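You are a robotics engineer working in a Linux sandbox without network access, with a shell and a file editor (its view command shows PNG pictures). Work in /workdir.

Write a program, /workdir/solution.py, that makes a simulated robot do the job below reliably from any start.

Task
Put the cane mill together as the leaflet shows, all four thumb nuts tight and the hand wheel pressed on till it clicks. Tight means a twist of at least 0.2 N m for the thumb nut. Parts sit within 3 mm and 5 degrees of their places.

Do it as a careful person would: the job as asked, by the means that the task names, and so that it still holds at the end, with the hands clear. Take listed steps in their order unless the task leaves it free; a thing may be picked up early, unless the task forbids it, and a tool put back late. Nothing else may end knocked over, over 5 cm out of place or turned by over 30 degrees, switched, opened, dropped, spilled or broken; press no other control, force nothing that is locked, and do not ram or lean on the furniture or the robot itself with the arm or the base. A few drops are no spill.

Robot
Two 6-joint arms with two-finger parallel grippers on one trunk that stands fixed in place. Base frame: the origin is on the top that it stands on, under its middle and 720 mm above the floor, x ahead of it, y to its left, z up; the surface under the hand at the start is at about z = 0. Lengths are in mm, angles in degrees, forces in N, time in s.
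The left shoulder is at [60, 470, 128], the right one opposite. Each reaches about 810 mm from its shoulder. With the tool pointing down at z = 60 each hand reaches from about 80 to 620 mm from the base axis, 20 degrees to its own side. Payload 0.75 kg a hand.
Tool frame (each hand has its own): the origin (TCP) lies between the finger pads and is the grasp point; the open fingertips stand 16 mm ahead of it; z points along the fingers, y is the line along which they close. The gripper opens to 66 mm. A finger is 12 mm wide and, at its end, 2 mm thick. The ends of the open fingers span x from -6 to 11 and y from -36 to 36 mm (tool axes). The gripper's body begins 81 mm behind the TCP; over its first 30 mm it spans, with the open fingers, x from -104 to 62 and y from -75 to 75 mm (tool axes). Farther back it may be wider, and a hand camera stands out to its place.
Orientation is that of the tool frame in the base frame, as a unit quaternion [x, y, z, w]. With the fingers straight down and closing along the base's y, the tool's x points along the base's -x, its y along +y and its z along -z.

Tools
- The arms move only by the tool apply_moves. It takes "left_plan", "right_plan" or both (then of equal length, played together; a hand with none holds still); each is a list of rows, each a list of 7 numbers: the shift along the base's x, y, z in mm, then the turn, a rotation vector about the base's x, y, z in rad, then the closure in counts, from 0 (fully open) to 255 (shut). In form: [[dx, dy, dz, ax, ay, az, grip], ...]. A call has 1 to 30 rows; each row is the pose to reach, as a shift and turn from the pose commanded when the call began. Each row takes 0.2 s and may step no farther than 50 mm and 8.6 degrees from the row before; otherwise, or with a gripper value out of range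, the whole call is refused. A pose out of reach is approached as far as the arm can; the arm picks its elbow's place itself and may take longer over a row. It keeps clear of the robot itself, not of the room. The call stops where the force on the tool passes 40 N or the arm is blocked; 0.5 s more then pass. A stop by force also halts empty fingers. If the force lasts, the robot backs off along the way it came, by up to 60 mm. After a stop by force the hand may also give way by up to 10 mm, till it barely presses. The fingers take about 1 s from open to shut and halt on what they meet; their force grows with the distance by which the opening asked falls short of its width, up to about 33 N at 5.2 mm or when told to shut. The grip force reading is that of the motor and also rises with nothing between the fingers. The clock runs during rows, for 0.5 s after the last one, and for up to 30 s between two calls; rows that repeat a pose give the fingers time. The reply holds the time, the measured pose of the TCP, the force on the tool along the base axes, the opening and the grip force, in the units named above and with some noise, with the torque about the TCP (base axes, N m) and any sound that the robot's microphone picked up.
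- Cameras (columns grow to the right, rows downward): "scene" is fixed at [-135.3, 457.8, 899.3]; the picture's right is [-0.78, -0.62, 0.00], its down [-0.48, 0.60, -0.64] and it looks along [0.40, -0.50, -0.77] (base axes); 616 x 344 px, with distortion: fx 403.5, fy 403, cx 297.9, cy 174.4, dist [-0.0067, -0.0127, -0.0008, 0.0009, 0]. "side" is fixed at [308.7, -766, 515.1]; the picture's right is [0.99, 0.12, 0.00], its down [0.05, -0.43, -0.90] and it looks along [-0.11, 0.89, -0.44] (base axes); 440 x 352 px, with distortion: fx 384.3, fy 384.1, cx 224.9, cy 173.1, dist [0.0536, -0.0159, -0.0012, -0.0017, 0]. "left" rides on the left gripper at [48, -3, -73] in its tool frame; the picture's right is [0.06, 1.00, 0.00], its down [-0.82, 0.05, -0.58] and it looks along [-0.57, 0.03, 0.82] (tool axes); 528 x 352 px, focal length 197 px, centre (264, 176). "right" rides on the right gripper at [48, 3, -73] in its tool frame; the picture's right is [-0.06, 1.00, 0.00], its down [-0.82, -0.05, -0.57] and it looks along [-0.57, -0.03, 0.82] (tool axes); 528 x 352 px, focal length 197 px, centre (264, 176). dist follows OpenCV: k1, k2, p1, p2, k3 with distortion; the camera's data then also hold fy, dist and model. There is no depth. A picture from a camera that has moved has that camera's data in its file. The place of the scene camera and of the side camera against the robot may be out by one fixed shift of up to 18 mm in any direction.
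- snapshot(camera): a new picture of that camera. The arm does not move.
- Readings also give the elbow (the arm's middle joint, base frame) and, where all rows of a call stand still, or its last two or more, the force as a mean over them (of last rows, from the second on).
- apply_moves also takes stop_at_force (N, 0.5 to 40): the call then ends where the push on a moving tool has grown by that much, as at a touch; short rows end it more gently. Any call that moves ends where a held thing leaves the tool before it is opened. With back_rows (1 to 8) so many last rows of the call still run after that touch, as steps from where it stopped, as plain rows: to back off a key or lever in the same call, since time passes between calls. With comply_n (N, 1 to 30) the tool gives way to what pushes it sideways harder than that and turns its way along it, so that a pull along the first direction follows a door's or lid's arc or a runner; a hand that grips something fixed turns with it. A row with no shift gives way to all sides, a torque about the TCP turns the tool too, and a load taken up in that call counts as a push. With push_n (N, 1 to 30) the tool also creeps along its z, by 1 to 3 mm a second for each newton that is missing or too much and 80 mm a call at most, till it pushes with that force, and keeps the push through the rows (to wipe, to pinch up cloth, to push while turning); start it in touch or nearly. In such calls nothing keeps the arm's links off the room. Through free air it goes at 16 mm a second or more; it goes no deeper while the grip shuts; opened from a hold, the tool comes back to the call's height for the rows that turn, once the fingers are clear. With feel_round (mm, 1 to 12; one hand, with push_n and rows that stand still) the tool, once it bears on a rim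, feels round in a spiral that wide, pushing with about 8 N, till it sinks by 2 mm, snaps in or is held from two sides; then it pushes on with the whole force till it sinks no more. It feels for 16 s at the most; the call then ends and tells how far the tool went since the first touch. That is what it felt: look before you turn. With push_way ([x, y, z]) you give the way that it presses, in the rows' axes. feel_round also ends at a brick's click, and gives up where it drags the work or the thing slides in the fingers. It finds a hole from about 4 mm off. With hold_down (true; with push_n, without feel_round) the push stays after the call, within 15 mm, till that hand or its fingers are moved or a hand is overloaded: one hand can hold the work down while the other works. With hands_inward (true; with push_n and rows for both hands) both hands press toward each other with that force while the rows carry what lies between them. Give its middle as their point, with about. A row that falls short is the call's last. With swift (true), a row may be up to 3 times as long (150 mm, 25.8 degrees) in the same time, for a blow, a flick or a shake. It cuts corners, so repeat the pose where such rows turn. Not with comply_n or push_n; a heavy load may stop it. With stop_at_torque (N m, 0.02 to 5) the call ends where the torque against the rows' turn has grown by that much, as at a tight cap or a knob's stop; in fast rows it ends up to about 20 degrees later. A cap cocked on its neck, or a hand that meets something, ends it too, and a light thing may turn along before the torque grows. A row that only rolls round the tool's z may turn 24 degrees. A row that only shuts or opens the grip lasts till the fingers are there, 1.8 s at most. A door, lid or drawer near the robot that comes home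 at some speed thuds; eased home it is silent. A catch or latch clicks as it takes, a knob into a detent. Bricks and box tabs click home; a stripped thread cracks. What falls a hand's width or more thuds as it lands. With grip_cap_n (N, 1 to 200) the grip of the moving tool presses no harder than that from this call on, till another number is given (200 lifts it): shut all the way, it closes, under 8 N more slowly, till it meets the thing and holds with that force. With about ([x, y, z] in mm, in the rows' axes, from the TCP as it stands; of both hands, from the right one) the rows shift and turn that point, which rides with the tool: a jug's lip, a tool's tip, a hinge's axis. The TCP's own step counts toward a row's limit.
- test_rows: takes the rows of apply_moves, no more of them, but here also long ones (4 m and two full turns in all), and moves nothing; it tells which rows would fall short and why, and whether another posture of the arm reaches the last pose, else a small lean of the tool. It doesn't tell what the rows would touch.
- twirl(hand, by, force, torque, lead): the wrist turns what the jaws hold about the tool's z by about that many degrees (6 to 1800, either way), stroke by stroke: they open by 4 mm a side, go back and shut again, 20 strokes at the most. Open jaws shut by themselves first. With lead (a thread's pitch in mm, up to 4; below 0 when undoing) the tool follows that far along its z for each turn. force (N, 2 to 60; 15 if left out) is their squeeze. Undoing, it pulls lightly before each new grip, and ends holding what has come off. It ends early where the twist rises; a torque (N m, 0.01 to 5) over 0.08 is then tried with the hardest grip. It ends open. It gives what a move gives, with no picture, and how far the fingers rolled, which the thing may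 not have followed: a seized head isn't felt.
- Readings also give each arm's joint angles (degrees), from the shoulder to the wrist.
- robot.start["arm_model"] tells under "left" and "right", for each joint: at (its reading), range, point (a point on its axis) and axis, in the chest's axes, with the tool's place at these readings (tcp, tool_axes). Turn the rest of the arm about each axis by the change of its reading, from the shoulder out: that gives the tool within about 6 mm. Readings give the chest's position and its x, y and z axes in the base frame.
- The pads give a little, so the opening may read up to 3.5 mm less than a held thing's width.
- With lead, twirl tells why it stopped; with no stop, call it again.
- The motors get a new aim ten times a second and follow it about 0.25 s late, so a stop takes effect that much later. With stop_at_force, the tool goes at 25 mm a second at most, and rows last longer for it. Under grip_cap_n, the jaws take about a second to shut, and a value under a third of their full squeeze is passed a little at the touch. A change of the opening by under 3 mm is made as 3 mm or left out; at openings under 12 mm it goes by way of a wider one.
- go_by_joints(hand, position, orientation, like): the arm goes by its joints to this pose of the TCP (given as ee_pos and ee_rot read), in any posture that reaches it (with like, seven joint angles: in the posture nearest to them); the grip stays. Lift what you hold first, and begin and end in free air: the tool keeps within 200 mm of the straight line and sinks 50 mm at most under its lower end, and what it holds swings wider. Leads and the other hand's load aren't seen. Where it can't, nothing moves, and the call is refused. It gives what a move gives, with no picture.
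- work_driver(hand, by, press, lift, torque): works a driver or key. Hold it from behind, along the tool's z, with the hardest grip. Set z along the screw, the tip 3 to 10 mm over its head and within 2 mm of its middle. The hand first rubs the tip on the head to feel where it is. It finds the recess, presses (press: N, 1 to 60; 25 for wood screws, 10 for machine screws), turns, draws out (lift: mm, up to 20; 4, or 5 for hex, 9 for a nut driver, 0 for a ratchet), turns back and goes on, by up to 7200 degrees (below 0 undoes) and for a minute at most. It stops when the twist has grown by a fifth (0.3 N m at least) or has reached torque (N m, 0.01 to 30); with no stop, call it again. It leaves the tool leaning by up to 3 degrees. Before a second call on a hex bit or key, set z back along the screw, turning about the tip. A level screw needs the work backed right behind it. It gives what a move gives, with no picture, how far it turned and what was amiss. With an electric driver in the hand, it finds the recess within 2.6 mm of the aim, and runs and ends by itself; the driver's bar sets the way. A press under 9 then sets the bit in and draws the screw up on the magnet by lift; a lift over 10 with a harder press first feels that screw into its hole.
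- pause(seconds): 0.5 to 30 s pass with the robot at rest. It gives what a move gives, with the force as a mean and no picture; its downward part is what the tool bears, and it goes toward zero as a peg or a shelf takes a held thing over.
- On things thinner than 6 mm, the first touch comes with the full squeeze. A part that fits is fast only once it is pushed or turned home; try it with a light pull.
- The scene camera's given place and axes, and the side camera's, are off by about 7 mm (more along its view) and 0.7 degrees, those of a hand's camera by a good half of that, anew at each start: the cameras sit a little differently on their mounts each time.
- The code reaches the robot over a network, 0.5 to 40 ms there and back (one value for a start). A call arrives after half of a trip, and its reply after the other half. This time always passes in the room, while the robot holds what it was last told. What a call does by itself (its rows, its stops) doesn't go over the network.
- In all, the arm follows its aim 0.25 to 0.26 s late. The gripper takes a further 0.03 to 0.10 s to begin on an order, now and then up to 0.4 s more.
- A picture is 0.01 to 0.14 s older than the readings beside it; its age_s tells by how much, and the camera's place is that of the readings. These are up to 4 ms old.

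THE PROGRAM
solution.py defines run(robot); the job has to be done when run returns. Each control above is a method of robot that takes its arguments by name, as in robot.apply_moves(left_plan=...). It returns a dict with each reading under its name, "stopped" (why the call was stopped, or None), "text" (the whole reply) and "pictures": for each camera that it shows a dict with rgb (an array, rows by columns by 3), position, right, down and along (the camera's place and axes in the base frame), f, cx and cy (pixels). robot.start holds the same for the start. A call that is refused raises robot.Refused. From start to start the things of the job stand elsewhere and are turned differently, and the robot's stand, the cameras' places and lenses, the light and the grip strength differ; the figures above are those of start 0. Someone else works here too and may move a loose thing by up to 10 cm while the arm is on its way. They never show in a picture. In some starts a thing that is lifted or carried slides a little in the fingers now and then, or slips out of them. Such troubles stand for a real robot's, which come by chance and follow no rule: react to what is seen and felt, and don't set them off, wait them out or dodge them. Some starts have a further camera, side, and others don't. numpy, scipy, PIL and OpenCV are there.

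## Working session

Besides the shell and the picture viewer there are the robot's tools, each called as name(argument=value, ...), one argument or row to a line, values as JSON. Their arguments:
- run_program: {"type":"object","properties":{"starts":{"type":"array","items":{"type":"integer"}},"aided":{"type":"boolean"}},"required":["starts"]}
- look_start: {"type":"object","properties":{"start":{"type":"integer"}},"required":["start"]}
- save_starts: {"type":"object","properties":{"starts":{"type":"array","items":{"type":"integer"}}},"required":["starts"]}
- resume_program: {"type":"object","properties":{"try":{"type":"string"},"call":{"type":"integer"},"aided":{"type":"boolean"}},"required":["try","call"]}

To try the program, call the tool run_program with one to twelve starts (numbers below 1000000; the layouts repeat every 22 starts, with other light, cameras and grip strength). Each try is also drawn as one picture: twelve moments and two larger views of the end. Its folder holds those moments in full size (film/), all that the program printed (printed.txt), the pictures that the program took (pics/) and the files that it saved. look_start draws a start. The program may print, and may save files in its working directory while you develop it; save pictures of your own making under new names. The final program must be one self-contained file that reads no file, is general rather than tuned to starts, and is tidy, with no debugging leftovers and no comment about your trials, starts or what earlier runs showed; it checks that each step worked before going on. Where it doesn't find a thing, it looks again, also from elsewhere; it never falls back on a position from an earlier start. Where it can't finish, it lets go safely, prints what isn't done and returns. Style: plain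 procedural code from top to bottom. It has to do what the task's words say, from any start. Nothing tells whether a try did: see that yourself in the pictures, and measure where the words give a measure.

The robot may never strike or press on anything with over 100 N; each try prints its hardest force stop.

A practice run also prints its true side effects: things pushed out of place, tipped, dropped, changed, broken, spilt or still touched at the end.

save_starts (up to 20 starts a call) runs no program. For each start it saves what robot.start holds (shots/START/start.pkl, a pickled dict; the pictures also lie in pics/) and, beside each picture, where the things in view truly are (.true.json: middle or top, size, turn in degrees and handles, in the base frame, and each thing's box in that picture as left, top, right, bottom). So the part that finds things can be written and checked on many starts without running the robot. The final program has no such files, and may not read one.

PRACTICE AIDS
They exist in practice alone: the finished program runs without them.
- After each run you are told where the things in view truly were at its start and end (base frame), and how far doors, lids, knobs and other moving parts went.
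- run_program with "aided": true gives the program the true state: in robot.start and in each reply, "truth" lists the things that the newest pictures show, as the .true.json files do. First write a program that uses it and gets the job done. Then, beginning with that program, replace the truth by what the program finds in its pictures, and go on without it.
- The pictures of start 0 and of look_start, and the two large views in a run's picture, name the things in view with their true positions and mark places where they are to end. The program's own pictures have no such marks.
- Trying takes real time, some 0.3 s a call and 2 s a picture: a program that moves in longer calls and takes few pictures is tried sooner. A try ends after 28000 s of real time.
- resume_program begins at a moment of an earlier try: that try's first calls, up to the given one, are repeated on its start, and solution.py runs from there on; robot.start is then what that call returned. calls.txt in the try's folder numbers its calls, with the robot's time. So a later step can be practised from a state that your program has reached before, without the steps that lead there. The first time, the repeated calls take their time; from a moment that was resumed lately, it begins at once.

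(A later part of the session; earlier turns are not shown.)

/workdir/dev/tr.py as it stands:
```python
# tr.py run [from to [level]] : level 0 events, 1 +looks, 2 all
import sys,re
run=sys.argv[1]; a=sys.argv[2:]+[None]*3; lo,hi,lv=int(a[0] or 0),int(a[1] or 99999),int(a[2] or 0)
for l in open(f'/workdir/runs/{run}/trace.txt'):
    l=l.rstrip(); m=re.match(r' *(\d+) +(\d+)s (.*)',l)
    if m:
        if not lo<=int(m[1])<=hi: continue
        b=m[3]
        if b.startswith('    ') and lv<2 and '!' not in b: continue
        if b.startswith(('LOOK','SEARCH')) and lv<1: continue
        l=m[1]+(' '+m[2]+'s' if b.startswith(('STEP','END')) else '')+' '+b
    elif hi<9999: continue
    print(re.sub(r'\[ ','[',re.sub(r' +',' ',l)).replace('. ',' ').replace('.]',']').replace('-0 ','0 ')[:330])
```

run_program(
  starts=[44,45,46,47,48,49,50,51,53,54],
)

```text
start 44: the program ran to its end; ended at 1421 s after 1060 calls; force stops 0; side effects: none; picture: runs/045_start44/film.png
truly, at the start (base frame, mm): cane mill frame middle [266.0, -3.0, 93.0], turned -94.0 degrees; short roller middle [127.0, 234.0, 35.0], turned -4.0 degrees; long roller middle [201.0, 227.0, 35.0], turned -4.0 degrees; juice pan middle [307.0, 155.0, 24.0], turned -94.0 degrees; nylon block middle [321.0, 284.0, 33.0], turned -94.0 degrees; brass saddle middle [286.0, -157.0, 24.0], turned -94.0 degrees; nylon block middle [317.0, 229.0, 33.0], turned -94.0 degrees; brass saddle middle [152.0, -148.0, 24.0], turned -94.0 degrees; mill cover middle [283.0, -260.0, 23.0], turned -94.0 degrees; thumb nut middle [131.0, 96.0, 20.0], turned -94.0 degrees; thumb nut middle [127.0, 36.0, 20.0], turned -94.0 degrees; thumb nut middle [123.0, -24.0, 20.0], turned -94.0 degrees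; thumb nut middle [119.0, -84.0, 20.0], turned -94.0 degrees; hand wheel middle [140.0, -252.0, 41.0], turned -94.0 degrees; cane mill leaflet middle [497.0, 23.0, 333.0], turned -88.0 degrees; cane mill board middle [222.0, 0.0, 12.0], turned -94.0 degrees
truly, at the end (base frame, mm): cane mill frame middle [266.0, -2.0, 93.0], turned -94.0 degrees; short roller middle [266.0, 5.0, 86.0], turned -4.0 degrees; long roller middle [265.0, -10.0, 128.0], turned -4.0 degrees; juice pan middle [266.0, -1.0, 44.0], turned -95.0 degrees; nylon block middle [268.0, 38.0, 108.0], turned -94.0 degrees; brass saddle middle [268.0, 37.0, 141.0], turned -94.0 degrees; nylon block middle [262.0, -42.0, 108.0], turned -94.0 degrees; brass saddle middle [263.0, -43.0, 141.0], turned -94.0 degrees; mill cover middle [265.0, -1.0, 164.0], turned -95.0 degrees; thumb nut middle [242.0, 40.0, 165.0], turned -35.0 degrees; thumb nut middle [296.0, 35.0, 165.0], turned 2.0 degrees; thumb nut middle [236.0, -40.0, 165.0], turned -113.0 degrees; thumb nut middle [290.0, -44.0, 165.0], turned 105.0 degrees; hand wheel middle [257.0, -90.0, 129.0], turned 176.0 degrees; cane mill board middle [221.0, 0.0, 12.0], turned -94.0 degrees
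The mill is put together.

start 45: the program ran to its end; ended at 1459 s after 1102 calls; force stops 0; side effects: none; picture: runs/045_start45/film.png
truly, at the start (base frame, mm): cane mill frame middle [254.0, -5.0, 93.0], turned -88.0 degrees; short roller middle [92.0, 217.0, 35.0], turned 2.0 degrees; long roller middle [166.0, 218.0, 35.0], turned 2.0 degrees; juice pan middle [279.0, 156.0, 24.0], turned -88.0 degrees; nylon block middle [279.0, 286.0, 33.0], turned -88.0 degrees; brass saddle middle [289.0, -156.0, 24.0], turned -88.0 degrees; nylon block middle [281.0, 231.0, 33.0], turned -88.0 degrees; brass saddle middle [154.0, -160.0, 24.0], turned -88.0 degrees; mill cover middle [295.0, -259.0, 23.0], turned -88.0 degrees; thumb nut middle [109.0, 80.0, 20.0], turned -88.0 degrees; thumb nut middle [111.0, 20.0, 20.0], turned -88.0 degrees; thumb nut middle [113.0, -39.0, 20.0], turned -88.0 degrees; thumb nut middle [115.0, -99.0, 20.0], turned -88.0 degrees; hand wheel middle [152.0, -265.0, 41.0], turned -88.0 degrees; cane mill leaflet middle [502.0, -3.0, 333.0], turned -93.0 degrees; cane mill board middle [209.0, -6.0, 12.0], turned -88.0 degrees
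truly, at the end (base frame, mm): cane mill frame middle [254.0, -5.0, 93.0], turned -88.0 degrees; short roller middle [253.0, 2.0, 86.0], turned 2.0 degrees; long roller middle [253.0, -13.0, 128.0], turned 1.0 degrees; juice pan middle [253.0, -3.0, 44.0], turned -89.0 degrees; nylon block middle [252.0, 36.0, 108.0], turned -89.0 degrees; brass saddle middle [252.0, 36.0, 141.0], turned 91.0 degrees; nylon block middle [254.0, -45.0, 108.0], turned 91.0 degrees; brass saddle middle [254.0, -45.0, 141.0], turned -89.0 degrees; mill cover middle [254.0, -6.0, 164.0], turned -89.0 degrees; thumb nut middle [225.0, 35.0, 165.0], turned -63.0 degrees; thumb nut middle [279.0, 36.0, 165.0], turned 96.0 degrees; thumb nut middle [228.0, -45.0, 165.0], turned -143.0 degrees; thumb nut middle [282.0, -44.0, 165.0], turned 164.0 degrees; hand wheel middle [257.0, -93.0, 128.0], turned 1.0 degrees; cane mill board middle [209.0, -6.0, 12.0], turned -88.0 degrees
The mill is put together.

start 46: the program ran to its end; ended at 1443 s after 1066 calls; force stops 0; side effects: none; picture: runs/045_start46/film.png
truly, at the start (base frame, mm): cane mill frame middle [265.0, 26.0, 93.0], turned -93.0 degrees; short roller middle [121.0, 260.0, 35.0], turned -3.0 degrees; long roller middle [195.0, 256.0, 35.0], turned -3.0 degrees; juice pan middle [302.0, 185.0, 24.0], turned -93.0 degrees; nylon block middle [313.0, 314.0, 33.0], turned -93.0 degrees; brass saddle middle [287.0, -127.0, 24.0], turned -93.0 degrees; nylon block middle [311.0, 259.0, 33.0], turned -93.0 degrees; brass saddle middle [152.0, -121.0, 24.0], turned -93.0 degrees; mill cover middle [285.0, -230.0, 23.0], turned -93.0 degrees; thumb nut middle [127.0, 123.0, 20.0], turned -93.0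 degrees; thumb nut middle [124.0, 63.0, 20.0], turned -93.0 degrees; thumb nut middle [121.0, 3.0, 20.0], turned -93.0 degrees; thumb nut middle [118.0, -57.0, 20.0], turned -93.0 degrees; hand wheel middle [142.0, -225.0, 41.0], turned -93.0 degrees; cane mill leaflet middle [510.0, 26.0, 333.0], turned -90.0 degrees; cane mill board middle [220.0, 28.0, 12.0], turned -93.0 degrees
truly, at the end (base frame, mm): cane mill frame middle [264.0, 27.0, 93.0], turned -94.0 degrees; short roller middle [265.0, 33.0, 86.0], turned -4.0 degrees; long roller middle [264.0, 16.0, 128.0], turned -3.0 degrees; juice pan middle [264.0, 27.0, 44.0], turned -95.0 degrees; nylon block middle [267.0, 68.0, 108.0], turned 87.0 degrees; brass saddle middle [267.0, 67.0, 141.0], turned 86.0 degrees; nylon block middle [262.0, -13.0, 108.0], turned -94.0 degrees; brass saddle middle [262.0, -13.0, 141.0], turned 86.0 degrees; mill cover middle [264.0, 26.0, 164.0], turned -93.0 degrees; thumb nut middle [240.0, 69.0, 165.0], turned 3.0 degrees; thumb nut middle [294.0, 65.0, 165.0], turned 108.0 degrees; thumb nut middle [235.0, -11.0, 165.0], turned -15.0 degrees; thumb nut middle [289.0, -15.0, 165.0], turned 99.0 degrees; hand wheel middle [261.0, -64.0, 128.0], turned -3.0 degrees; cane mill board middle [220.0, 29.0, 12.0], turned -93.0 degrees
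The mill is put together.

start 47: the program ran to its end; ended at 1540 s after 1080 calls; force stops 0; side effects: none; picture: runs/045_start47/film.png
truly, at the start (base frame, mm): cane mill frame middle [260.0, 9.0, 93.0], turned -86.0 degrees; short roller middle [91.0, 225.0, 35.0], turned 4.0 degrees; long roller middle [165.0, 228.0, 35.0], turned 4.0 degrees; juice pan middle [279.0, 170.0, 24.0], turned -86.0 degrees; nylon block middle [275.0, 300.0, 33.0], turned -86.0 degrees; brass saddle middle [300.0, -141.0, 24.0], turned -86.0 degrees; nylon block middle [279.0, 246.0, 33.0], turned -86.0 degrees; brass saddle middle [165.0, -150.0, 24.0], turned -86.0 degrees; mill cover middle [310.0, -244.0, 23.0], turned -86.0 degrees; thumb nut middle [112.0, 89.0, 20.0], turned -86.0 degrees; thumb nut middle [116.0, 29.0, 20.0], turned -86.0 degrees; thumb nut middle [120.0, -31.0, 20.0], turned -86.0 degrees; thumb nut middle [124.0, -91.0, 20.0], turned -86.0 degrees; hand wheel middle [167.0, -255.0, 41.0], turned -86.0 degrees; cane mill leaflet middle [511.0, 37.0, 333.0], turned -90.0 degrees
truly, at the end (base frame, mm): cane mill frame middle [260.0, 9.0, 93.0], turned -86.0 degrees; short roller middle [259.0, 14.0, 86.0], turned 4.0 degrees; long roller middle [261.0, 1.0, 128.0], turned 4.0 degrees; juice pan middle [260.0, 10.0, 44.0], turned -86.0 degrees; nylon block middle [258.0, 50.0, 108.0], turned 94.0 degrees; brass saddle middle [257.0, 50.0, 141.0], turned -86.0 degrees; nylon block middle [263.0, -30.0, 108.0], turned -86.0 degrees; brass saddle middle [262.0, -31.0, 141.0], turned 94.0 degrees; mill cover middle [259.0, 9.0, 164.0], turned -86.0 degrees; thumb nut middle [230.0, 48.0, 165.0], turned 29.0 degrees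; thumb nut middle [284.0, 51.0, 165.0], turned 88.0 degrees; thumb nut middle [235.0, -32.0, 165.0], turned -137.0 degrees; thumb nut middle [289.0, -29.0, 165.0], turned 52.0 degrees; hand wheel middle [267.0, -79.0, 129.0], turned 4.0 degrees; cane mill board middle [215.0, 6.0, 12.0], turned -86.0 degrees
The mill is put together.

start 48: the program ran to its end; ended at 1453 s after 1061 calls; force stops 0; side effects: none; picture: runs/045_start48/film.png
truly, at the start (base frame, mm): cane mill frame middle [259.0, -30.0, 93.0], turned -89.0 degrees; short roller middle [100.0, 194.0, 35.0], turned 1.0 degrees; long roller middle [174.0, 194.0, 35.0], turned 1.0 degrees; juice pan middle [285.0, 130.0, 24.0], turned -89.0 degrees; nylon block middle [288.0, 261.0, 33.0], turned -89.0 degrees; brass saddle middle [292.0, -181.0, 24.0], turned -89.0 degrees; nylon block middle [289.0, 206.0, 33.0], turned -89.0 degrees; brass saddle middle [157.0, -184.0, 24.0], turned -89.0 degrees; mill cover middle [297.0, -284.0, 23.0], turned -89.0 degrees; thumb nut middle [115.0, 57.0, 20.0], turned -89.0 degrees; thumb nut middle [116.0, -3.0, 20.0], turned -89.0 degrees; thumb nut middle [118.0, -63.0, 20.0], turned -89.0 degrees; thumb nut middle [119.0, -123.0, 20.0], turned -89.0 degrees; hand wheel middle [154.0, -289.0, 41.0], turned -89.0 degrees; cane mill leaflet middle [496.0, 18.0, 333.0], turned -90.0 degrees; cane mill board middle [214.0, -31.0, 12.0], turned -89.0 degrees
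truly, at the end (base frame, mm): cane mill frame middle [259.0, -30.0, 93.0], turned -89.0 degrees; short roller middle [258.0, -23.0, 86.0], turned 1.0 degrees; long roller middle [259.0, -40.0, 128.0], turned 1.0 degrees; juice pan middle [258.0, -30.0, 44.0], turned -89.0 degrees; nylon block middle [257.0, 11.0, 108.0], turned -89.0 degrees; brass saddle middle [257.0, 10.0, 141.0], turned 91.0 degrees; nylon block middle [259.0, -70.0, 108.0], turned 91.0 degrees; brass saddle middle [259.0, -70.0, 141.0], turned -89.0 degrees; mill cover middle [260.0, -30.0, 164.0], turned 91.0 degrees; thumb nut middle [231.0, 10.0, 165.0], turned -101.0 degrees; thumb nut middle [285.0, 11.0, 165.0], turned -179.0 degrees; thumb nut middle [233.0, -70.0, 165.0], turned -155.0 degrees; thumb nut middle [287.0, -69.0, 165.0], turned 32.0 degrees; hand wheel middle [262.0, -121.0, 128.0], turned 1.0 degrees; cane mill board middle [214.0, -31.0, 12.0], turned -89.0 degrees
The mill is put together.

start 49: the program ran to its end; ended at 536 s after 267 calls; force stops 0; side effects: none; picture: runs/045_start49/film.png
truly, at the start (base frame, mm): cane mill frame middle [255.0, 32.0, 93.0], turned -89.0 degrees; short roller middle [98.0, 257.0, 35.0], turned 1.0 degrees; long roller middle [172.0, 256.0, 35.0], turned 1.0 degrees; juice pan middle [283.0, 192.0, 24.0], turned -89.0 degrees; nylon block middle [286.0, 322.0, 33.0], turned -89.0 degrees; brass saddle middle [287.0, -120.0, 24.0], turned -89.0 degrees; nylon block middle [287.0, 267.0, 33.0], turned -89.0 degrees; brass saddle middle [152.0, -121.0, 24.0], turned -89.0 degrees; mill cover middle [292.0, -223.0, 23.0], turned -89.0 degrees; thumb nut middle [112.0, 120.0, 20.0], turned -89.0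 degrees; thumb nut middle [113.0, 60.0, 20.0], turned -89.0 degrees; thumb nut middle [114.0, 0.0, 20.0], turned -89.0 degrees; thumb nut middle [115.0, -60.0, 20.0], turned -89.0 degrees; hand wheel middle [149.0, -226.0, 41.0], turned -89.0 degrees; cane mill leaflet middle [500.0, 12.0, 333.0], turned -88.0 degrees; cane mill board middle [210.0, 31.0, 12.0], turned -89.0 degrees
truly, at the end (base frame, mm): cane mill frame middle [255.0, 33.0, 93.0], turned -90.0 degrees; short roller middle [255.0, 38.0, 86.0], turned 0.0 degrees; long roller middle [254.0, 24.0, 128.0], turned 0.0 degrees; juice pan middle [254.0, 35.0, 44.0], turned -90.0 degrees; nylon block middle [254.0, 74.0, 108.0], turned 90.0 degrees; brass saddle middle [228.0, -82.0, 24.0], turned -93.0 degrees; nylon block middle [254.0, -7.0, 108.0], turned 90.0 degrees; brass saddle middle [152.0, -121.0, 24.0], turned -89.0 degrees; mill cover middle [292.0, -222.0, 23.0], turned -89.0 degrees; thumb nut middle [112.0, 120.0, 20.0], turned -89.0 degrees; thumb nut middle [113.0, 60.0, 20.0], turned -89.0 degrees; thumb nut middle [114.0, 0.0, 20.0], turned -89.0 degrees; thumb nut middle [115.0, -60.0, 20.0], turned -89.0 degrees; hand wheel middle [149.0, -226.0, 41.0], turned -89.0 degrees; cane mill board middle [210.0, 32.0, 12.0], turned -89.0 degrees
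Not done: left saddle, right saddle, cover, thumb nut 1, thumb nut 2, thumb nut 3, thumb nut 4, hand wheel

start 50: the program ran to its end; ended at 1489 s after 1118 calls; force stops 0; side effects: none; picture: runs/045_start50/film.png
truly, at the start (base frame, mm): cane mill frame middle [259.0, 11.0, 93.0], turned -89.0 degrees; short roller middle [101.0, 236.0, 35.0], turned 1.0 degrees; long roller middle [175.0, 236.0, 35.0], turned 1.0 degrees; juice pan middle [286.0, 172.0, 24.0], turned -89.0 degrees; nylon block middle [289.0, 302.0, 33.0], turned -89.0 degrees; brass saddle middle [291.0, -140.0, 24.0], turned -89.0 degrees; nylon block middle [290.0, 247.0, 33.0], turned -89.0 degrees; brass saddle middle [156.0, -142.0, 24.0], turned -89.0 degrees; mill cover middle [295.0, -243.0, 23.0], turned -89.0 degrees; thumb nut middle [115.0, 99.0, 20.0], turned -89.0 degrees; thumb nut middle [116.0, 39.0, 20.0], turned -89.0 degrees; thumb nut middle [117.0, -21.0, 20.0], turned -89.0 degrees; thumb nut middle [118.0, -81.0, 20.0], turned -89.0 degrees; hand wheel middle [152.0, -247.0, 41.0], turned -89.0 degrees; cane mill leaflet middle [501.0, 20.0, 333.0], turned -93.0 degrees
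truly, at the end (base frame, mm): cane mill frame middle [258.0, 12.0, 93.0], turned -89.0 degrees; short roller middle [258.0, 17.0, 86.0], turned 1.0 degrees; long roller middle [259.0, 3.0, 128.0], turned 1.0 degrees; juice pan middle [258.0, 14.0, 44.0], turned -90.0 degrees; nylon block middle [258.0, 53.0, 108.0], turned -89.0 degrees; brass saddle middle [257.0, 53.0, 141.0], turned 91.0 degrees; nylon block middle [259.0, -28.0, 108.0], turned -89.0 degrees; brass saddle middle [259.0, -29.0, 141.0], turned 91.0 degrees; mill cover middle [259.0, 12.0, 164.0], turned -89.0 degrees; thumb nut middle [231.0, 51.0, 165.0], turned 14.0 degrees; thumb nut middle [285.0, 52.0, 165.0], turned 26.0 degrees; thumb nut middle [232.0, -29.0, 165.0], turned -173.0 degrees; thumb nut middle [286.0, -28.0, 165.0], turned -117.0 degrees; hand wheel middle [259.0, -78.0, 127.0], turned -179.0 degrees; cane mill board middle [213.0, 11.0, 12.0], turned -89.0 degrees
The mill is put together.

start 51: the program ran to its end; ended at 1816 s after 1258 calls; force stops 0; side effects: none; picture: runs/045_start51/film.png
truly, at the start (base frame, mm): cane mill frame middle [267.0, -31.0, 93.0], turned -90.0 degrees; short roller middle [111.0, 195.0, 35.0], turned 0.0 degrees; long roller middle [185.0, 194.0, 35.0], turned 0.0 degrees; juice pan middle [296.0, 129.0, 24.0], turned -90.0 degrees; nylon block middle [300.0, 259.0, 33.0], turned -90.0 degrees; brass saddle middle [298.0, -183.0, 24.0], turned -90.0 degrees; nylon block middle [301.0, 204.0, 33.0], turned -90.0 degrees; brass saddle middle [163.0, -184.0, 24.0], turned -90.0 degrees; mill cover middle [301.0, -286.0, 23.0], turned -90.0 degrees; thumb nut middle [124.0, 58.0, 20.0], turned -90.0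 degrees; thumb nut middle [125.0, -2.0, 20.0], turned -90.0 degrees; thumb nut middle [125.0, -62.0, 20.0], turned -90.0 degrees; thumb nut middle [125.0, -122.0, 20.0], turned -90.0 degrees; hand wheel middle [158.0, -289.0, 41.0], turned -90.0 degrees; cane mill leaflet middle [499.0, 24.0, 333.0], turned -87.0 degrees; cane mill board middle [222.0, -32.0, 12.0], turned -90.0 degrees
truly, at the end (base frame, mm): cane mill frame middle [267.0, -32.0, 93.0], turned -90.0 degrees; short roller middle [266.0, -25.0, 86.0], turned 0.0 degrees; long roller middle [266.0, -39.0, 128.0], turned 0.0 degrees; juice pan middle [265.0, -30.0, 44.0], turned -90.0 degrees; nylon block middle [266.0, 8.0, 108.0], turned -90.0 degrees; brass saddle middle [267.0, 8.0, 141.0], turned -90.0 degrees; nylon block middle [266.0, -72.0, 108.0], turned -90.0 degrees; brass saddle middle [266.0, -71.0, 141.0], turned 90.0 degrees; mill cover middle [266.0, -32.0, 164.0], turned 90.0 degrees; thumb nut middle [239.0, 8.0, 165.0], turned -2.0 degrees; thumb nut middle [293.0, 9.0, 165.0], turned 96.0 degrees; thumb nut middle [240.0, -72.0, 165.0], turned 155.0 degrees; thumb nut middle [294.0, -71.0, 165.0], turned 38.0 degrees; hand wheel middle [266.0, -120.0, 127.0], turned 0.0 degrees; cane mill board middle [222.0, -32.0, 12.0], turned -90.0 degrees
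The mill is put together.

start 53: the program ran to its end; ended at 1543 s after 1132 calls; force stops 0; side effects: none; picture: runs/045_start53/film.png
truly, at the start (base frame, mm): cane mill frame middle [262.0, -13.0, 93.0], turned -86.0 degrees; short roller middle [93.0, 203.0, 35.0], turned 4.0 degrees; long roller middle [167.0, 206.0, 35.0], turned 4.0 degrees; juice pan middle [282.0, 148.0, 24.0], turned -86.0 degrees; nylon block middle [278.0, 278.0, 33.0], turned -86.0 degrees; brass saddle middle [302.0, -163.0, 24.0], turned -86.0 degrees; nylon block middle [282.0, 224.0, 33.0], turned -86.0 degrees; brass saddle middle [168.0, -172.0, 24.0], turned -86.0 degrees; mill cover middle [312.0, -266.0, 23.0], turned -86.0 degrees; thumb nut middle [115.0, 67.0, 20.0], turned -86.0 degrees; thumb nut middle [119.0, 7.0, 20.0], turned -86.0 degrees; thumb nut middle [123.0, -53.0, 20.0], turned -86.0 degrees; thumb nut middle [127.0, -113.0, 20.0], turned -86.0 degrees; hand wheel middle [170.0, -277.0, 41.0], turned -86.0 degrees; cane mill leaflet middle [492.0, 31.0, 333.0], turned -91.0 degrees; cane mill board middle [217.0, -16.0, 12.0], turned -86.0 degrees
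truly, at the end (base frame, mm): cane mill frame middle [261.0, -10.0, 93.0], turned -87.0 degrees; short roller middle [260.0, -4.0, 86.0], turned 3.0 degrees; long roller middle [261.0, -19.0, 128.0], turned 3.0 degrees; juice pan middle [261.0, -11.0, 44.0], turned -85.0 degrees; nylon block middle [259.0, 29.0, 108.0], turned -87.0 degrees; brass saddle middle [258.0, 29.0, 141.0], turned 92.0 degrees; nylon block middle [262.0, -51.0, 108.0], turned 93.0 degrees; brass saddle middle [263.0, -50.0, 141.0], turned -87.0 degrees; mill cover middle [259.0, -11.0, 164.0], turned 93.0 degrees; thumb nut middle [232.0, 28.0, 165.0], turned -99.0 degrees; thumb nut middle [286.0, 31.0, 165.0], turned -161.0 degrees; thumb nut middle [235.0, -52.0, 165.0], turned -164.0 degrees; thumb nut middle [289.0, -49.0, 165.0], turned 74.0 degrees; hand wheel middle [263.0, -99.0, 127.0], turned -177.0 degrees; cane mill board middle [217.0, -16.0, 12.0], turned -86.0 degrees
The mill is put together.

start 54: the program ran to its end; ended at 1485 s after 1091 calls; force stops 0; side effects: none; picture: runs/045_start54/film.png
truly, at the start (base frame, mm): cane mill frame middle [268.0, 28.0, 93.0], turned -88.0 degrees; short roller middle [104.0, 249.0, 35.0], turned 2.0 degrees; long roller middle [178.0, 250.0, 35.0], turned 2.0 degrees; juice pan middle [291.0, 190.0, 24.0], turned -88.0 degrees; nylon block middle [291.0, 320.0, 33.0], turned -88.0 degrees; brass saddle middle [304.0, -122.0, 24.0], turned -88.0 degrees; nylon block middle [293.0, 265.0, 33.0], turned -88.0 degrees; brass saddle middle [169.0, -128.0, 24.0], turned -88.0 degrees; mill cover middle [311.0, -225.0, 23.0], turned -88.0 degrees; thumb nut middle [122.0, 112.0, 20.0], turned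 -88.0 degrees; thumb nut middle [125.0, 52.0, 20.0], turned -88.0 degrees; thumb nut middle [127.0, -8.0, 20.0], turned -88.0 degrees; thumb nut middle [130.0, -67.0, 20.0], turned -88.0 degrees; hand wheel middle [168.0, -232.0, 41.0], turned -88.0 degrees; cane mill leaflet middle [510.0, 16.0, 333.0], turned -89.0 degrees; cane mill board middle [223.0, 27.0, 12.0], turned -88.0 degrees
truly, at the end (base frame, mm): cane mill frame middle [267.0, 29.0, 93.0], turned -88.0 degrees; short roller middle [267.0, 33.0, 86.0], turned 2.0 degrees; long roller middle [268.0, 19.0, 128.0], turned 2.0 degrees; juice pan middle [267.0, 31.0, 44.0], turned -88.0 degrees; nylon block middle [266.0, 69.0, 108.0], turned -88.0 degrees; brass saddle middle [265.0, 69.0, 141.0], turned 92.0 degrees; nylon block middle [269.0, -11.0, 108.0], turned -88.0 degrees; brass saddle middle [269.0, -11.0, 141.0], turned 92.0 degrees; mill cover middle [267.0, 28.0, 164.0], turned -88.0 degrees; thumb nut middle [239.0, 68.0, 165.0], turned 16.0 degrees; thumb nut middle [293.0, 70.0, 165.0], turned 30.0 degrees; thumb nut middle [242.0, -12.0, 165.0], turned -165.0 degrees; thumb nut middle [296.0, -10.0, 165.0], turned 86.0 degrees; hand wheel middle [269.0, -62.0, 128.0], turned -178.0 degrees; cane mill board middle [223.0, 27.0, 12.0], turned -88.0 degrees
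The mill is put together.
```

```bash
cd /workdir && python3 dev/rep.py 045 2>&1 | cut -c1-220 | head -70; python3 dev/tr.py 045_start49 0 400 0 | cut -c1-220 | tail -50
```

```text
045_start44 1060 calls 1643s twist |17 34|29|19 44|36|32|30|38|37 wheel [ 0.5 -60.1 116.3]
    218 PLAN_SHIFTING 76.4s right cost 15.2 grip 0.1 skew 0,0 z[ 0.5 8. -56.7] goal [ 223.4 -177.3 12.1]; 1020 wheel: snap; 1060 PRINT The mill is put together.
045_start45 1102 calls 1640s twist |35|33|20 30|27|30|17 32|19 26|32 wheel [ -0.3 -60.3 116.7]
    114 PLAN_SHIFTING 15.7s left cost 5.9 grip 0.0 skew 0,0 z[ -0. -0. -57.3] goal [217.9 170.5 12. ]; 1062 wheel: snap; 1102 PRINT The mill is put together.
045_start46 1066 calls 1641s twist |22|32|25|39|32|15 19 27|31|36 wheel [ 0.6 -63.5 116.4]
    212 PLAN_SHIFTING 94.2s right cost 10.9 grip 0.1 skew 0,0 z[ 0.4 8. -56.7] goal [ 214.7 -152.4 11.9]; 1027 wheel: snap; 1066 PRINT The mill is put together.
045_start47 1080 calls 1709s twist |36|30|31|36|15 42|29|38|37 wheel [ -0.1 -59.2 116.6]
    211 PLAN_SHIFTING 143.9s right cost 10.1 grip 0.4 skew 0,0 z[ -0. -0. -57.3] goal [ 231.2 -153.5 12. ]; 258 a pose is out of reach; 477 the nut slipped out of the fingers; 493 FIND_AGAIN 11.8s nut [114.6 -27.5 12. ] 
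045_start48 1061 calls 1604s twist |47|25|30|33|44|40|22|21 40 wheel [ -0.3 -61.8 117.8]
    115 PLAN_SHIFTING 10.5s left cost 4.0 grip 0.1 skew 0,0 z[ 0.2 -8. -56.7] goal [218.1 129. 11.9]; 1021 wheel: snap; 1061 PRINT The mill is put together.
045_start49 267 calls 895s twist  wheel 
    228 PLAN_SHIFTING 90.1s right cost 9.8 grip 0.1 skew 0,0 z[ 5.7 -5.5 -56.7] goal [ 260.2 -126.7 11.9]; 237 the saddle isn't seen where it should be; 252 FIND_AGAIN 23.8s saddle [226.6 -80.5 12. ] [ -26.9 -114.5 -0.2]
045_start50 1118 calls 1670s twist |17 41|15 40||18 24|19 42|39|35|44|54 wheel [ -0.7 -61.8 116.4]
    216 PLAN_SHIFTING 128.5s right cost 11.7 grip 0.1 skew 0,0 z[ -0.2 8. -56.7] goal [ 225.8 -149.8 12. ]; 265 a pose is out of reach; 761 the hand meets something; 1076 wheel: snap; 1118 PRINT The mill is put together.
045_start51 1258 calls 1964s twist |23|36|38|47|17 26|33|41|43 wheel [ -0.1 -60.2 117. ]
    115 PLAN_SHIFTING 12.2s left cost 3.7 grip 0.0 skew 0,0 z[ -0. -0. -57.3] goal [253.6 106.8 11.9]; 1059 the wheel isn't seen where it should be; 1070 FIND_AGAIN 90.5s wheel [ 234.9 -274.1 12. ] [ -34.8 -241. -0.2] ax
045_start53 1132 calls 1722s twist |21 31|18 43|33|31|55|45|16 33|19 46 wheel [ -0.3 -59.1 117.5]
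    129 PLAN_SHIFTING 6.8s left cost 6.6 grip 0.1 skew 0,0 z[ 0.5 -8. -56.7] goal [217.2 141. 12. ]; 258 PLAN_SHIFTING 86.8s right cost 9.1 grip 0.4 skew 0,0 z[ 0. -0. -57.3] goal [ 278.7 -174.7 12.1]; 299 a pose is out 
045_start54 1091 calls 1691s twist |44|24|38|42|38|35|40|32 wheel [ -0.7 -61.1 117.8]
    216 PLAN_SHIFTING 151.9s right cost 13.9 grip 2.4 skew 0,0 z[ -1. 23.3 -52.3] goal [ 243.1 -132.3 11.9]; 1049 wheel: snap; 1091 PRINT The mill is put together.
38 227s STEP fit juice pan
52 PICK_UP 31.3s None pan left cost 3.7 grip 0.0 skew 0,0 z[-0.1 -0.1 -57.3] goal [253 33.1 32.1] slip [0 0.8 -0.1 0 0.4 -0.2]
84 LET_GO 12.5s pan True [-0.3 0.7 19.6] t[-1.6 -2.1] y-0.0 frame [252.6 34.1 12.3]
84 311s STEP fit short roller
96 PICK_UP 16.8s None short roller left cost 4.8 grip 0.1 skew 0,0 z[-8.9 -5 -56.4] goal [252.6 34 87.3] slip [0.7 0 -0.2 0 -0.2 -0.1]
121 LET_GO 7.1s short roller True [-0.2 -0.6 75.1] ax[-0.1 57.3 0.5] frame [252.4 34.7 12.4]
121 370s STEP fit right block
134 PICK_UP 18.6s None block left cost 1.3 grip 0.1 skew 0,0 z[8 0.2 -56.7] goal [252.7 -5.5 91.3] slip [-0.9 -0.2 -1.9 0 -0.4 -0.2]
157 LET_GO 13.2s block True [-0.1 -39.9 75.2] t[-0.7 0.1] y-0.3 frame [252.5 34 12.4]
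157 442s STEP fit left block
170 PICK_UP 18.7s None block left cost 1.4 grip 0.0 skew 0,0 z[0 0.2 -57.3] goal [252.1 73.8 91.5] slip [-1.1 0 -1.1 0 -0.7 0.1]
192 LET_GO 9.6s block True [-0.3 40.2 75.9] t[-1.1 0.6] y-0.1 frame [252.5 34.2 12.2]
192 504s STEP fit long roller
205 PICK_UP 20.5s None long roller left cost 1.0 grip 0.0 skew 0,0 z[-0.1 0 -57.3] goal [252.6 34.3 129.2] slip [-1.1 0 0.3 0.4 -0.3 0.2]
228 LET_GO 8.5s long roller True [-0.5 0.1 117.3] ax[0.2 57.3 0.1] frame [252.5 34 12.3]
228 572s STEP fit left saddle
228 PLAN_SHIFTING 90.1s right cost 9.8 grip 0.1 skew 0,0 z[5.7 -5.5 -56.7] goal [260.2 -126.7 11.9]
237 TROUBLE the saddle isn't seen where it should be
242 FOUND_ON_WAY_IN 0.0s False [21 -146.6 -0.4] t[-0.1 0 ] y-0.0
252 FIND_AGAIN 23.8s saddle [226.6 -80.5 12 ] [-26.9 -114.5 -0.2] t[0 -0] y-3.7
252 PLAN_SHIFTING 35.0s None
252 TROUBLE no hand can take the saddle
254 PLAN_SHIFTING 22.2s None
254 TROUBLE no hand can take the saddle
256 PLAN_SHIFTING 19.4s None
256 TROUBLE no hand can take the saddle
258 PLAN_SHIFTING 16.1s None
258 TROUBLE no hand can take the saddle
260 PLAN_SHIFTING 15.7s None
260 TROUBLE no hand can take the saddle
262 PLAN_SHIFTING 14.1s None
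262 TROUBLE no hand can take the saddle
264 PLAN_SHIFTING 13.2s None
264 TROUBLE no hand can take the saddle
267 PRINT Not done: left saddle, right saddle, cover, thumb nut 1, thumb nut 2, thumb nut 3, thumb nut 4, hand wheel
267 895s END
```

```bash
cd /workdir && cat src/a_geo.py src/b_kin.py src/c_shapes.py
```

```text
"""Puts the hand cane mill together.

The hand cameras' pictures are matched with edge models of the parts. One Kalman filter turns the
matches into the places of the parts and the errors of the two arms. Grips and paths are chosen
against solid models, and each step is looked at before the next one begins.
Lengths are in mm; a pose is a 4 x 4 matrix; a step is a shift and a rotation vector.
"""
import functools
import itertools
from types import SimpleNamespace

import cv2
import numpy as np
from scipy.spatial import ConvexHull
from scipy.spatial.transform import Rotation

# ---------------------------------------------------------------- poses

X, Y, Z = np.eye(3)


def turn(vector):
    return Rotation.from_rotvec(vector).as_matrix()


def pose(point=(0, 0, 0), rotation=np.eye(3)):
    out = np.eye(4)
    out[:3, :3], out[:3, 3] = rotation, point
    return out


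def shift(x, y, z):
    return pose((x, y, z))


def spin(axis, degrees):
    return pose(rotation=turn(np.asarray(axis) * np.radians(degrees)))


def inverse(a):
    return pose(-a[:3, :3].T @ a[:3, 3], a[:3, :3].T)


def place(a, points):
    return np.asarray(points, float) @ a[:3, :3].T + a[:3, 3]


def unit(v):
    return v / np.maximum(np.linalg.norm(v, axis=-1, keepdims=True), 1e-9)


def nudge(a, step):
    """The pose a, shifted by step[:3] and turned about its own origin by step[3:]."""
    return pose(a[:3, 3] + step[:3], turn(step[3:]) @ a[:3, :3])


def gap(a, b):
    """The step that nudges pose a onto pose b."""
    return np.r_[b[:3, 3] - a[:3, 3], Rotation.from_matrix(b[:3, :3] @ a[:3, :3].T).as_rotvec()]


def apart(a, b):
    """Distance and angle in degrees between two poses."""
    step = gap(a, b)
    return np.linalg.norm(step[:3]), np.degrees(np.linalg.norm(step[3:]))


def spread(mm, degrees):
    """The covariance of a step, from its standard deviations."""
    return np.diag(np.r_[np.ones(3) * mm, np.radians(np.ones(3) * degrees)] ** 2)


DOWN = spin(Y, 180)
# ---------------------------------------------------------------- the arms' geometry

HANDS = ("left", "right")
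SIDE = {"left": 1, "right": -1}
SHOULDER = {"left": np.array([60.0, 470.0, 128.0]), "right": np.array([60.0, -470.0, 128.0])}
UPPER_ARM, FOREARM, HAND = np.array([59.55, 0.0, 300.0]), 300.0, 199.8
JOINT_AXES = (Z, Y, Y, Z, Y, Z)
JOINT_LIMITS = np.radians([76.9, 104, 178, 174, 125, 174])
JOINT_LINKS = (0 * Z, 0 * Z, UPPER_ARM, FOREARM * Z, 0 * Z, 0 * Z)


def chain(hand, joints):
    """The tool's pose, and the place and axis of each joint, for six joint angles in rad."""
    at, points, axes = pose(SHOULDER[hand]), [], []
    for link, axis, rotation in zip(JOINT_LINKS, JOINT_AXES, turn(np.array(JOINT_AXES) * joints[:, None])):
        at = at @ pose(link, rotation)
        points.append(at[:3, 3])
        axes.append(at[:3, :3] @ axis)
    return at @ shift(0, 0, HAND), np.array(points), np.array(axes)


def joints_for(hand, tools):
    """Joint angles for one tool pose or an array of them, with the elbow up and the wrist bent forward."""
    wrist = tools[..., :3, 3] - HAND * tools[..., :3, 2] - SHOULDER[hand]
    upper, far = np.linalg.norm(UPPER_ARM), np.linalg.norm(wrist, axis=-1)
    bend = np.arccos(np.clip((far ** 2 - upper ** 2 - FOREARM ** 2) / (2 * upper * FOREARM), -1, 1))
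    waist = np.arctan2(wrist[..., 1], wrist[..., 0])
    lean = np.arccos(wrist[..., 2] / far) - np.arctan2(FOREARM * np.sin(bend), upper + FOREARM * np.cos(bend))
    forearm = turn(np.outer(waist, Z)) @ turn(np.outer(lean + bend, Y))
    rest = forearm.reshape(tools[..., :3, :3].shape).swapaxes(-1, -2) @ tools[..., :3, :3]
    skew = np.arctan2(UPPER_ARM[0], UPPER_ARM[2])
    return np.stack([waist, lean - skew, bend + skew, np.arctan2(rest[..., 1, 2], rest[..., 0, 2]),
                     np.arccos(np.clip(rest[..., 2, 2], -1, 1)), np.arctan2(rest[..., 2, 1], -rest[..., 2, 0])], axis=-1)


def strain(hand, joints):
    """A cost that grows as the joints near their limits, and is infinite beyond them."""
    waist, _, elbow, roll, pitch, spindle = np.moveaxis(np.degrees(joints), -1, 0)
    margins = np.stack([(76.4 + SIDE[hand] * waist) / 7, (elbow - 33) / 20, (165 - elbow) / 15, (155 - abs(roll)) / 20,
                        (pitch - 15) / 20, (122 - pitch) / 8, (168 - abs(spindle)) / 25])
    return np.where(margins.min(axis=0) < 0, np.inf, 2 * (np.maximum(1 - margins, 0) ** 2).sum(axis=0))
# ---------------------------------------------------------------- shapes
# An edge point is a place, a tangent and a radius: with a radius, it is the flank of a rod
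# about that place. A solid is convex. Round things have their axis along z.

def line(a, b, radius=0.0):
    a, b = np.array(a, float), np.array(b, float)
    count = max(2, round(np.linalg.norm(b - a) / 4))
    points = a + (b - a) * (np.arange(count)[:, None] + 0.5) / count
    return np.column_stack([points, np.tile(unit(b - a), (count, 1)), np.full(count, radius)])


def outline(corners):
    return np.vstack([line(a, b) for a, b in zip(corners, np.roll(corners, 1, axis=0))])


def circle(radius, z, x=0, y=0, count=12):
    angle = 2 * np.pi * np.arange(count) / count
    return np.column_stack([x + radius * np.cos(angle), y + radius * np.sin(angle), np.full(count, z)])


def oblong(xs, ys, z):
    (x0, x1), (y0, y1) = [v if isinstance(v, tuple) else (-v, v) for v in (xs, ys)]
    return np.array([[x0, y0, z], [x1, y0, z], [x1, y1, z], [x0, y1, z]], float)


def ring(radius, z, x=0, y=0):
    points = circle(radius, z, x, y, round(8 + 1.2 * radius))
    return np.column_stack([points, unit(np.cross(Z, points - [x, y, z])), np.zeros(len(points))])


def flanks(radius, z0, z1, x=0, y=0):
    return np.vstack([line((x, y, z0), (x, y, z1), side * radius) for side in (-1, 1)])


def uprights(xs, ys, z0, z1):
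    return np.vstack([line(a, b) for a, b in zip(oblong(xs, ys, z0), oblong(xs, ys, z1))])


def notched(x, ys, z):
    return np.vstack([outline(oblong(xs, ys, z)) for xs in ((-x, -NOTCH), (NOTCH, x))])


def prism(bottom, top):
    """The faces of the solid between two loops of corners, and points along its edges."""
    faces = np.unique(ConvexHull(np.vstack([bottom, top])).equations.round(4), axis=0)
    edges = np.vstack([outline(bottom), outline(top)] + [line(a, b) for a, b in zip(bottom, top)])
    return faces, np.vstack([bottom, top, edges[:, :3]])


def box(xs, ys, z0, z1):
    return prism(oblong(xs, ys, z0), oblong(xs, ys, z1))


def rod(radius, z0, z1, x=0, y=0):
    return prism(circle(radius, z0, x, y), circle(radius, z1, x, y))


def tube(inner, outer, z0, z1, every):
    """The solids of a tube, each so many degrees of it."""
    loops = [place(spin(Z, angle), [[inner, 0, z0], [outer, 0, z0], [outer, 0, z1], [inner, 0, z1]])
             for angle in range(0, 361, every)]
    return [prism(a, b) for a, b in zip(loops, loops[1:])]


def make_shape(solids, edges=(np.zeros((0, 7)),)):
    most, pieces = max(len(faces) for faces, _ in solids), [points for _, points in solids]
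    skin = np.vstack(pieces)
    skin = skin[np.unique((skin / 4).round(), axis=0, return_index=True)[1]]
    core = np.vstack([0.7 * points + 0.3 * points.mean(axis=0) for points in pieces])
    low, high = skin.min(axis=0), skin.max(axis=0)
    return SimpleNamespace(faces=np.array([np.resize(faces, (most, 4)) for faces, _ in solids]), pieces=pieces,
                           skin=skin, core=core[np.linspace(0, len(core) - 1, 41).astype(int)], edges=np.vstack(edges),
                           low=low, high=high, middle=(low + high) / 2, radius=np.linalg.norm(high - low) / 2)


BOARD_TOP = 12.0
STUDS = [(x, y) for x in (27, -27) for y in (40, -40)]
BASE_TOP, CHEEK_TOP, STUD_TOP, NOTCH = 19.5, 75.0, 162.0, 6.6


def frame_shape():
    solids = [box(75, 95, 0, BASE_TOP)]
    edges = [outline(oblong(74.8, 94.8, BASE_TOP)), outline(oblong(73.3, 93.6, 1.1))]
    for ys in ((32.2, 47.6), (-47.6, -32.2)):
        solids.append(box(40, ys, BASE_TOP, CHEEK_TOP))
        edges += [notched(39.8, ys, CHEEK_TOP), uprights(39.8, ys, BASE_TOP, CHEEK_TOP),
                  outline(oblong(39.8, ys, BASE_TOP))]
    for x, y in STUDS:
        solids.append(rod(3.9, CHEEK_TOP, STUD_TOP, x, y))
        edges += [flanks(3.85, CHEEK_TOP, STUD_TOP - 1, x, y), ring(3.1, STUD_TOP, x, y)]
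    return make_shape(solids, edges)


def bar_shape(x, y, height, notches):
    edges = [uprights(x, y, 0, height)]
    for z in (0, height):
        edges += [notched(x, y, z) if z in notches else outline(oblong(x, y, z)), ring(4.35, z, -27), ring(4.35, z, 27)]
    for z, side in itertools.product(notches, (-y, y)):
        arc = ring(NOTCH, side, 0, z)[:, [0, 2, 1, 3, 5, 4, 6]]
        edges.append(arc[(arc[:, 2] > 1) & (arc[:, 2] < height - 1)])
    return make_shape([box(x, y, 0, height)], edges)


def pan_shape():
    edges = []
    for x, y, z in ((58.2, 29.5, 22.5), (56.0, 29.2, 0.0)):
        edges += [line((6 - x, side * y, z), (x - 6, side * y, z)) for side in (-1, 1)]
        edges += [line((side * x, 6 - y, z), (side * x, y - 6, z)) for side in (-1, 1)]
    walls = [box(xs, 29.5, 0, 23) for xs in ((-58, -56.5), (56.5, 58))]
    walls += [box(58, ys, 0, 23) for ys in ((-29.5, -28), (28, 29.5))]
    return make_shape(walls + [box(58, 29.5, 0, 1.5)], edges)


def roller_shape(*ends):
    pieces = [(18.9, -27.6, 27.6), (5.85, 27.6, 51.2), (5.85, -51.7, -27.6), *ends]
    edges = [flanks(*piece) for piece in pieces] + [ring(21.5, 51.2), ring(21.5, 62.4)]
    edges += [ring(radius, z) for radius, *heights in (pieces[0], *ends) for z in heights]
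    edges.append(ring(5.85, -51.7))
    return make_shape([rod(*piece) for piece in pieces + [(21, 51.2, 62.4)]], edges)


def cover_shape():
    edges = [outline(oblong(40.3, 49.6, 3.2)), ring(8.35, 3.2), ring(8.35, 21.3), flanks(8.35, 3.2, 21.3)]
    edges += [ring(4.7, 3.2, x, y) for x, y in STUDS]
    return make_shape([box(40.3, 49.6, 0, 3.2), rod(8.35, 3.2, 21.3)], edges)


def nut_shape():
    edges = [ring(radius, z) for radius, z in ((12.85, 16.3), (12.85, 5.8), (4.1, 16.3), (4.1, 0), (7, 0))]
    edges += [flanks(12.85, 5.8, 16.3), flanks(7, 0, 5.8)]
    return make_shape(tube(4.1, 12.85, 5.8, 16.3, 36) + tube(4.1, 7, 0, 5.8, 60), edges)


def wheel_shape():
    edges = [ring(radius, z) for radius in (44.8, 55.9) for z in (2.4, 13.3)]
    edges += [ring(13.9, 24.7), ring(5.8, 24.7), flanks(13.9, 13, 24.7),
              flanks(8.3, 21, 56, 0, -50), ring(8.3, 56, 0, -50)]
    solids = tube(44.8, 55.9, 2.4, 13.3, 20)
    for angle in range(-90, 270, 72):
        low, high = [place(spin(Z, angle), oblong((14, 45), 4, z)) for z in (3, 10)]
        solids.append(prism(low, high))
        edges += [line(high[0], high[1]), line(high[2], high[3])]
    return make_shape(solids + [rod(13.9, 0, 24.7), rod(8.3, 13, 58, 0, -50)], edges)


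def finger_solids(opening, side):
    tip, knee, root = [oblong(xs, (side * (opening / 2 + inner), side * (opening / 2 + outer)), z)
                       for xs, inner, outer, z in (((-1.6, 8.2), 0, 2.2, 16), ((-24, 23), 5, 27, -45),
                                                   ((-24, 23), 7, 40, -74))]
    return [prism(tip, knee), prism(knee, root)]


@functools.cache
def gripper_shape(opening):
    """The gripper in its tool's axes: rail, camera, bracket, motors and fingers."""
    plate = [np.array([[x, side * y, z] for side in (1, -1) for x, y in ((23.5, 76), (-22, 76), (-44, 15))[::side]])
             for z in (-110, -89)]
    solids = [box((-22, 21), 76, -89, -74), prism(*plate), box((40, 62), 13, -95, -74), box((-112, -60), 23, -136, -95),
              box((-60, -35), 15, -136, -110), box(29, 29, -136, -123), box((-37, 14), 19, -136, -110),
              box(38, 38, -220, -136)]
    return make_shape(solids + finger_solids(opening, -1) + finger_solids(opening, 1))


def finger_outline(opening):
    """The rail, and the edges of the fingers as their own camera sees them."""
    corners = np.array([[-21.5, 5.5, -39.7], [-1.6, 0.05, 15.8], [8.1, 0.05, 15.8],
                        [8.1, 2.0, 15.8], [15.4, 17.1, -19.7]]) + Y * opening / 2
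    edges = [line(*corners[i:i + 2] * [1, side, 1]) for side in (-1, 1) for i in (0, 1, 3)]
    return make_shape([box(22, 53, -108, -81)], edges)


SHAPES = {
    "board": make_shape([box(135, 320, -BOARD_TOP, 0)], [outline(oblong(135, 320, 0))]),
    "frame": frame_shape(),
    "pan": pan_shape(),
    "short roller": roller_shape(),
    "long roller": roller_shape((8.6, -59.8, -51.7), (5.5, -79.4, -59.8)),
    "block": bar_shape(40, 8.05, 42.3, (0, 42.3)),
    "saddle": bar_shape(39.7, 7.8, 24, (0,)),
    "cover": cover_shape(),
    "nut": nut_shape(),
    "wheel": wheel_shape(),
}
COLOURS = {"frame": "green", "pan": "steel", "short roller": "steel", "long roller": "steel", "block": "nylon",
           "saddle": "brass", "cover": "green", "nut": "brass", "wheel": "red"}


def heights_over(shape, points):
    """How far each point lies outside each face of each solid."""
    return np.moveaxis(shape.faces[..., :3] @ points.T, -1, 0) + shape.faces[..., 3]


def shadowed(shape, at, eye, points, grown=-0.45):
    """Which of the points the shape, grown by that much, hides from the eye."""
    eye, points = place(inverse(at), eye), place(inverse(at), points)
    near = np.linalg.norm(np.cross(unit(points - eye), shape.middle - eye), axis=1) < shape.radius
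    first, last = heights_over(shape, eye[None]) - grown, heights_over(shape, points[near]) - grown
    crossing = first / (first - last + 1e-12)
    enters = np.where(last < first, crossing, 0).max(axis=2)
    leaves = np.where(last >= first, crossing, 1).min(axis=2)
    near[near] = (np.maximum(enters, 0) < np.minimum(leaves, 1)).any(axis=1)
    return near


def room_between(a, b, enough=30.0):
    """The free distance between two (shape, pose) pairs, up to enough; below 0 they overlap."""
    for (shape, at), (other, other_at) in ((a, b), (b, a)):
        points = place(inverse(at) @ other_at, other.skin)
        points = points[((points > shape.low - enough) & (points < shape.high + enough)).all(axis=1)]
        if len(points):
            enough = min(enough, max(heights_over(shape, points).max(axis=2).min(), -2.0))
    return enough
```

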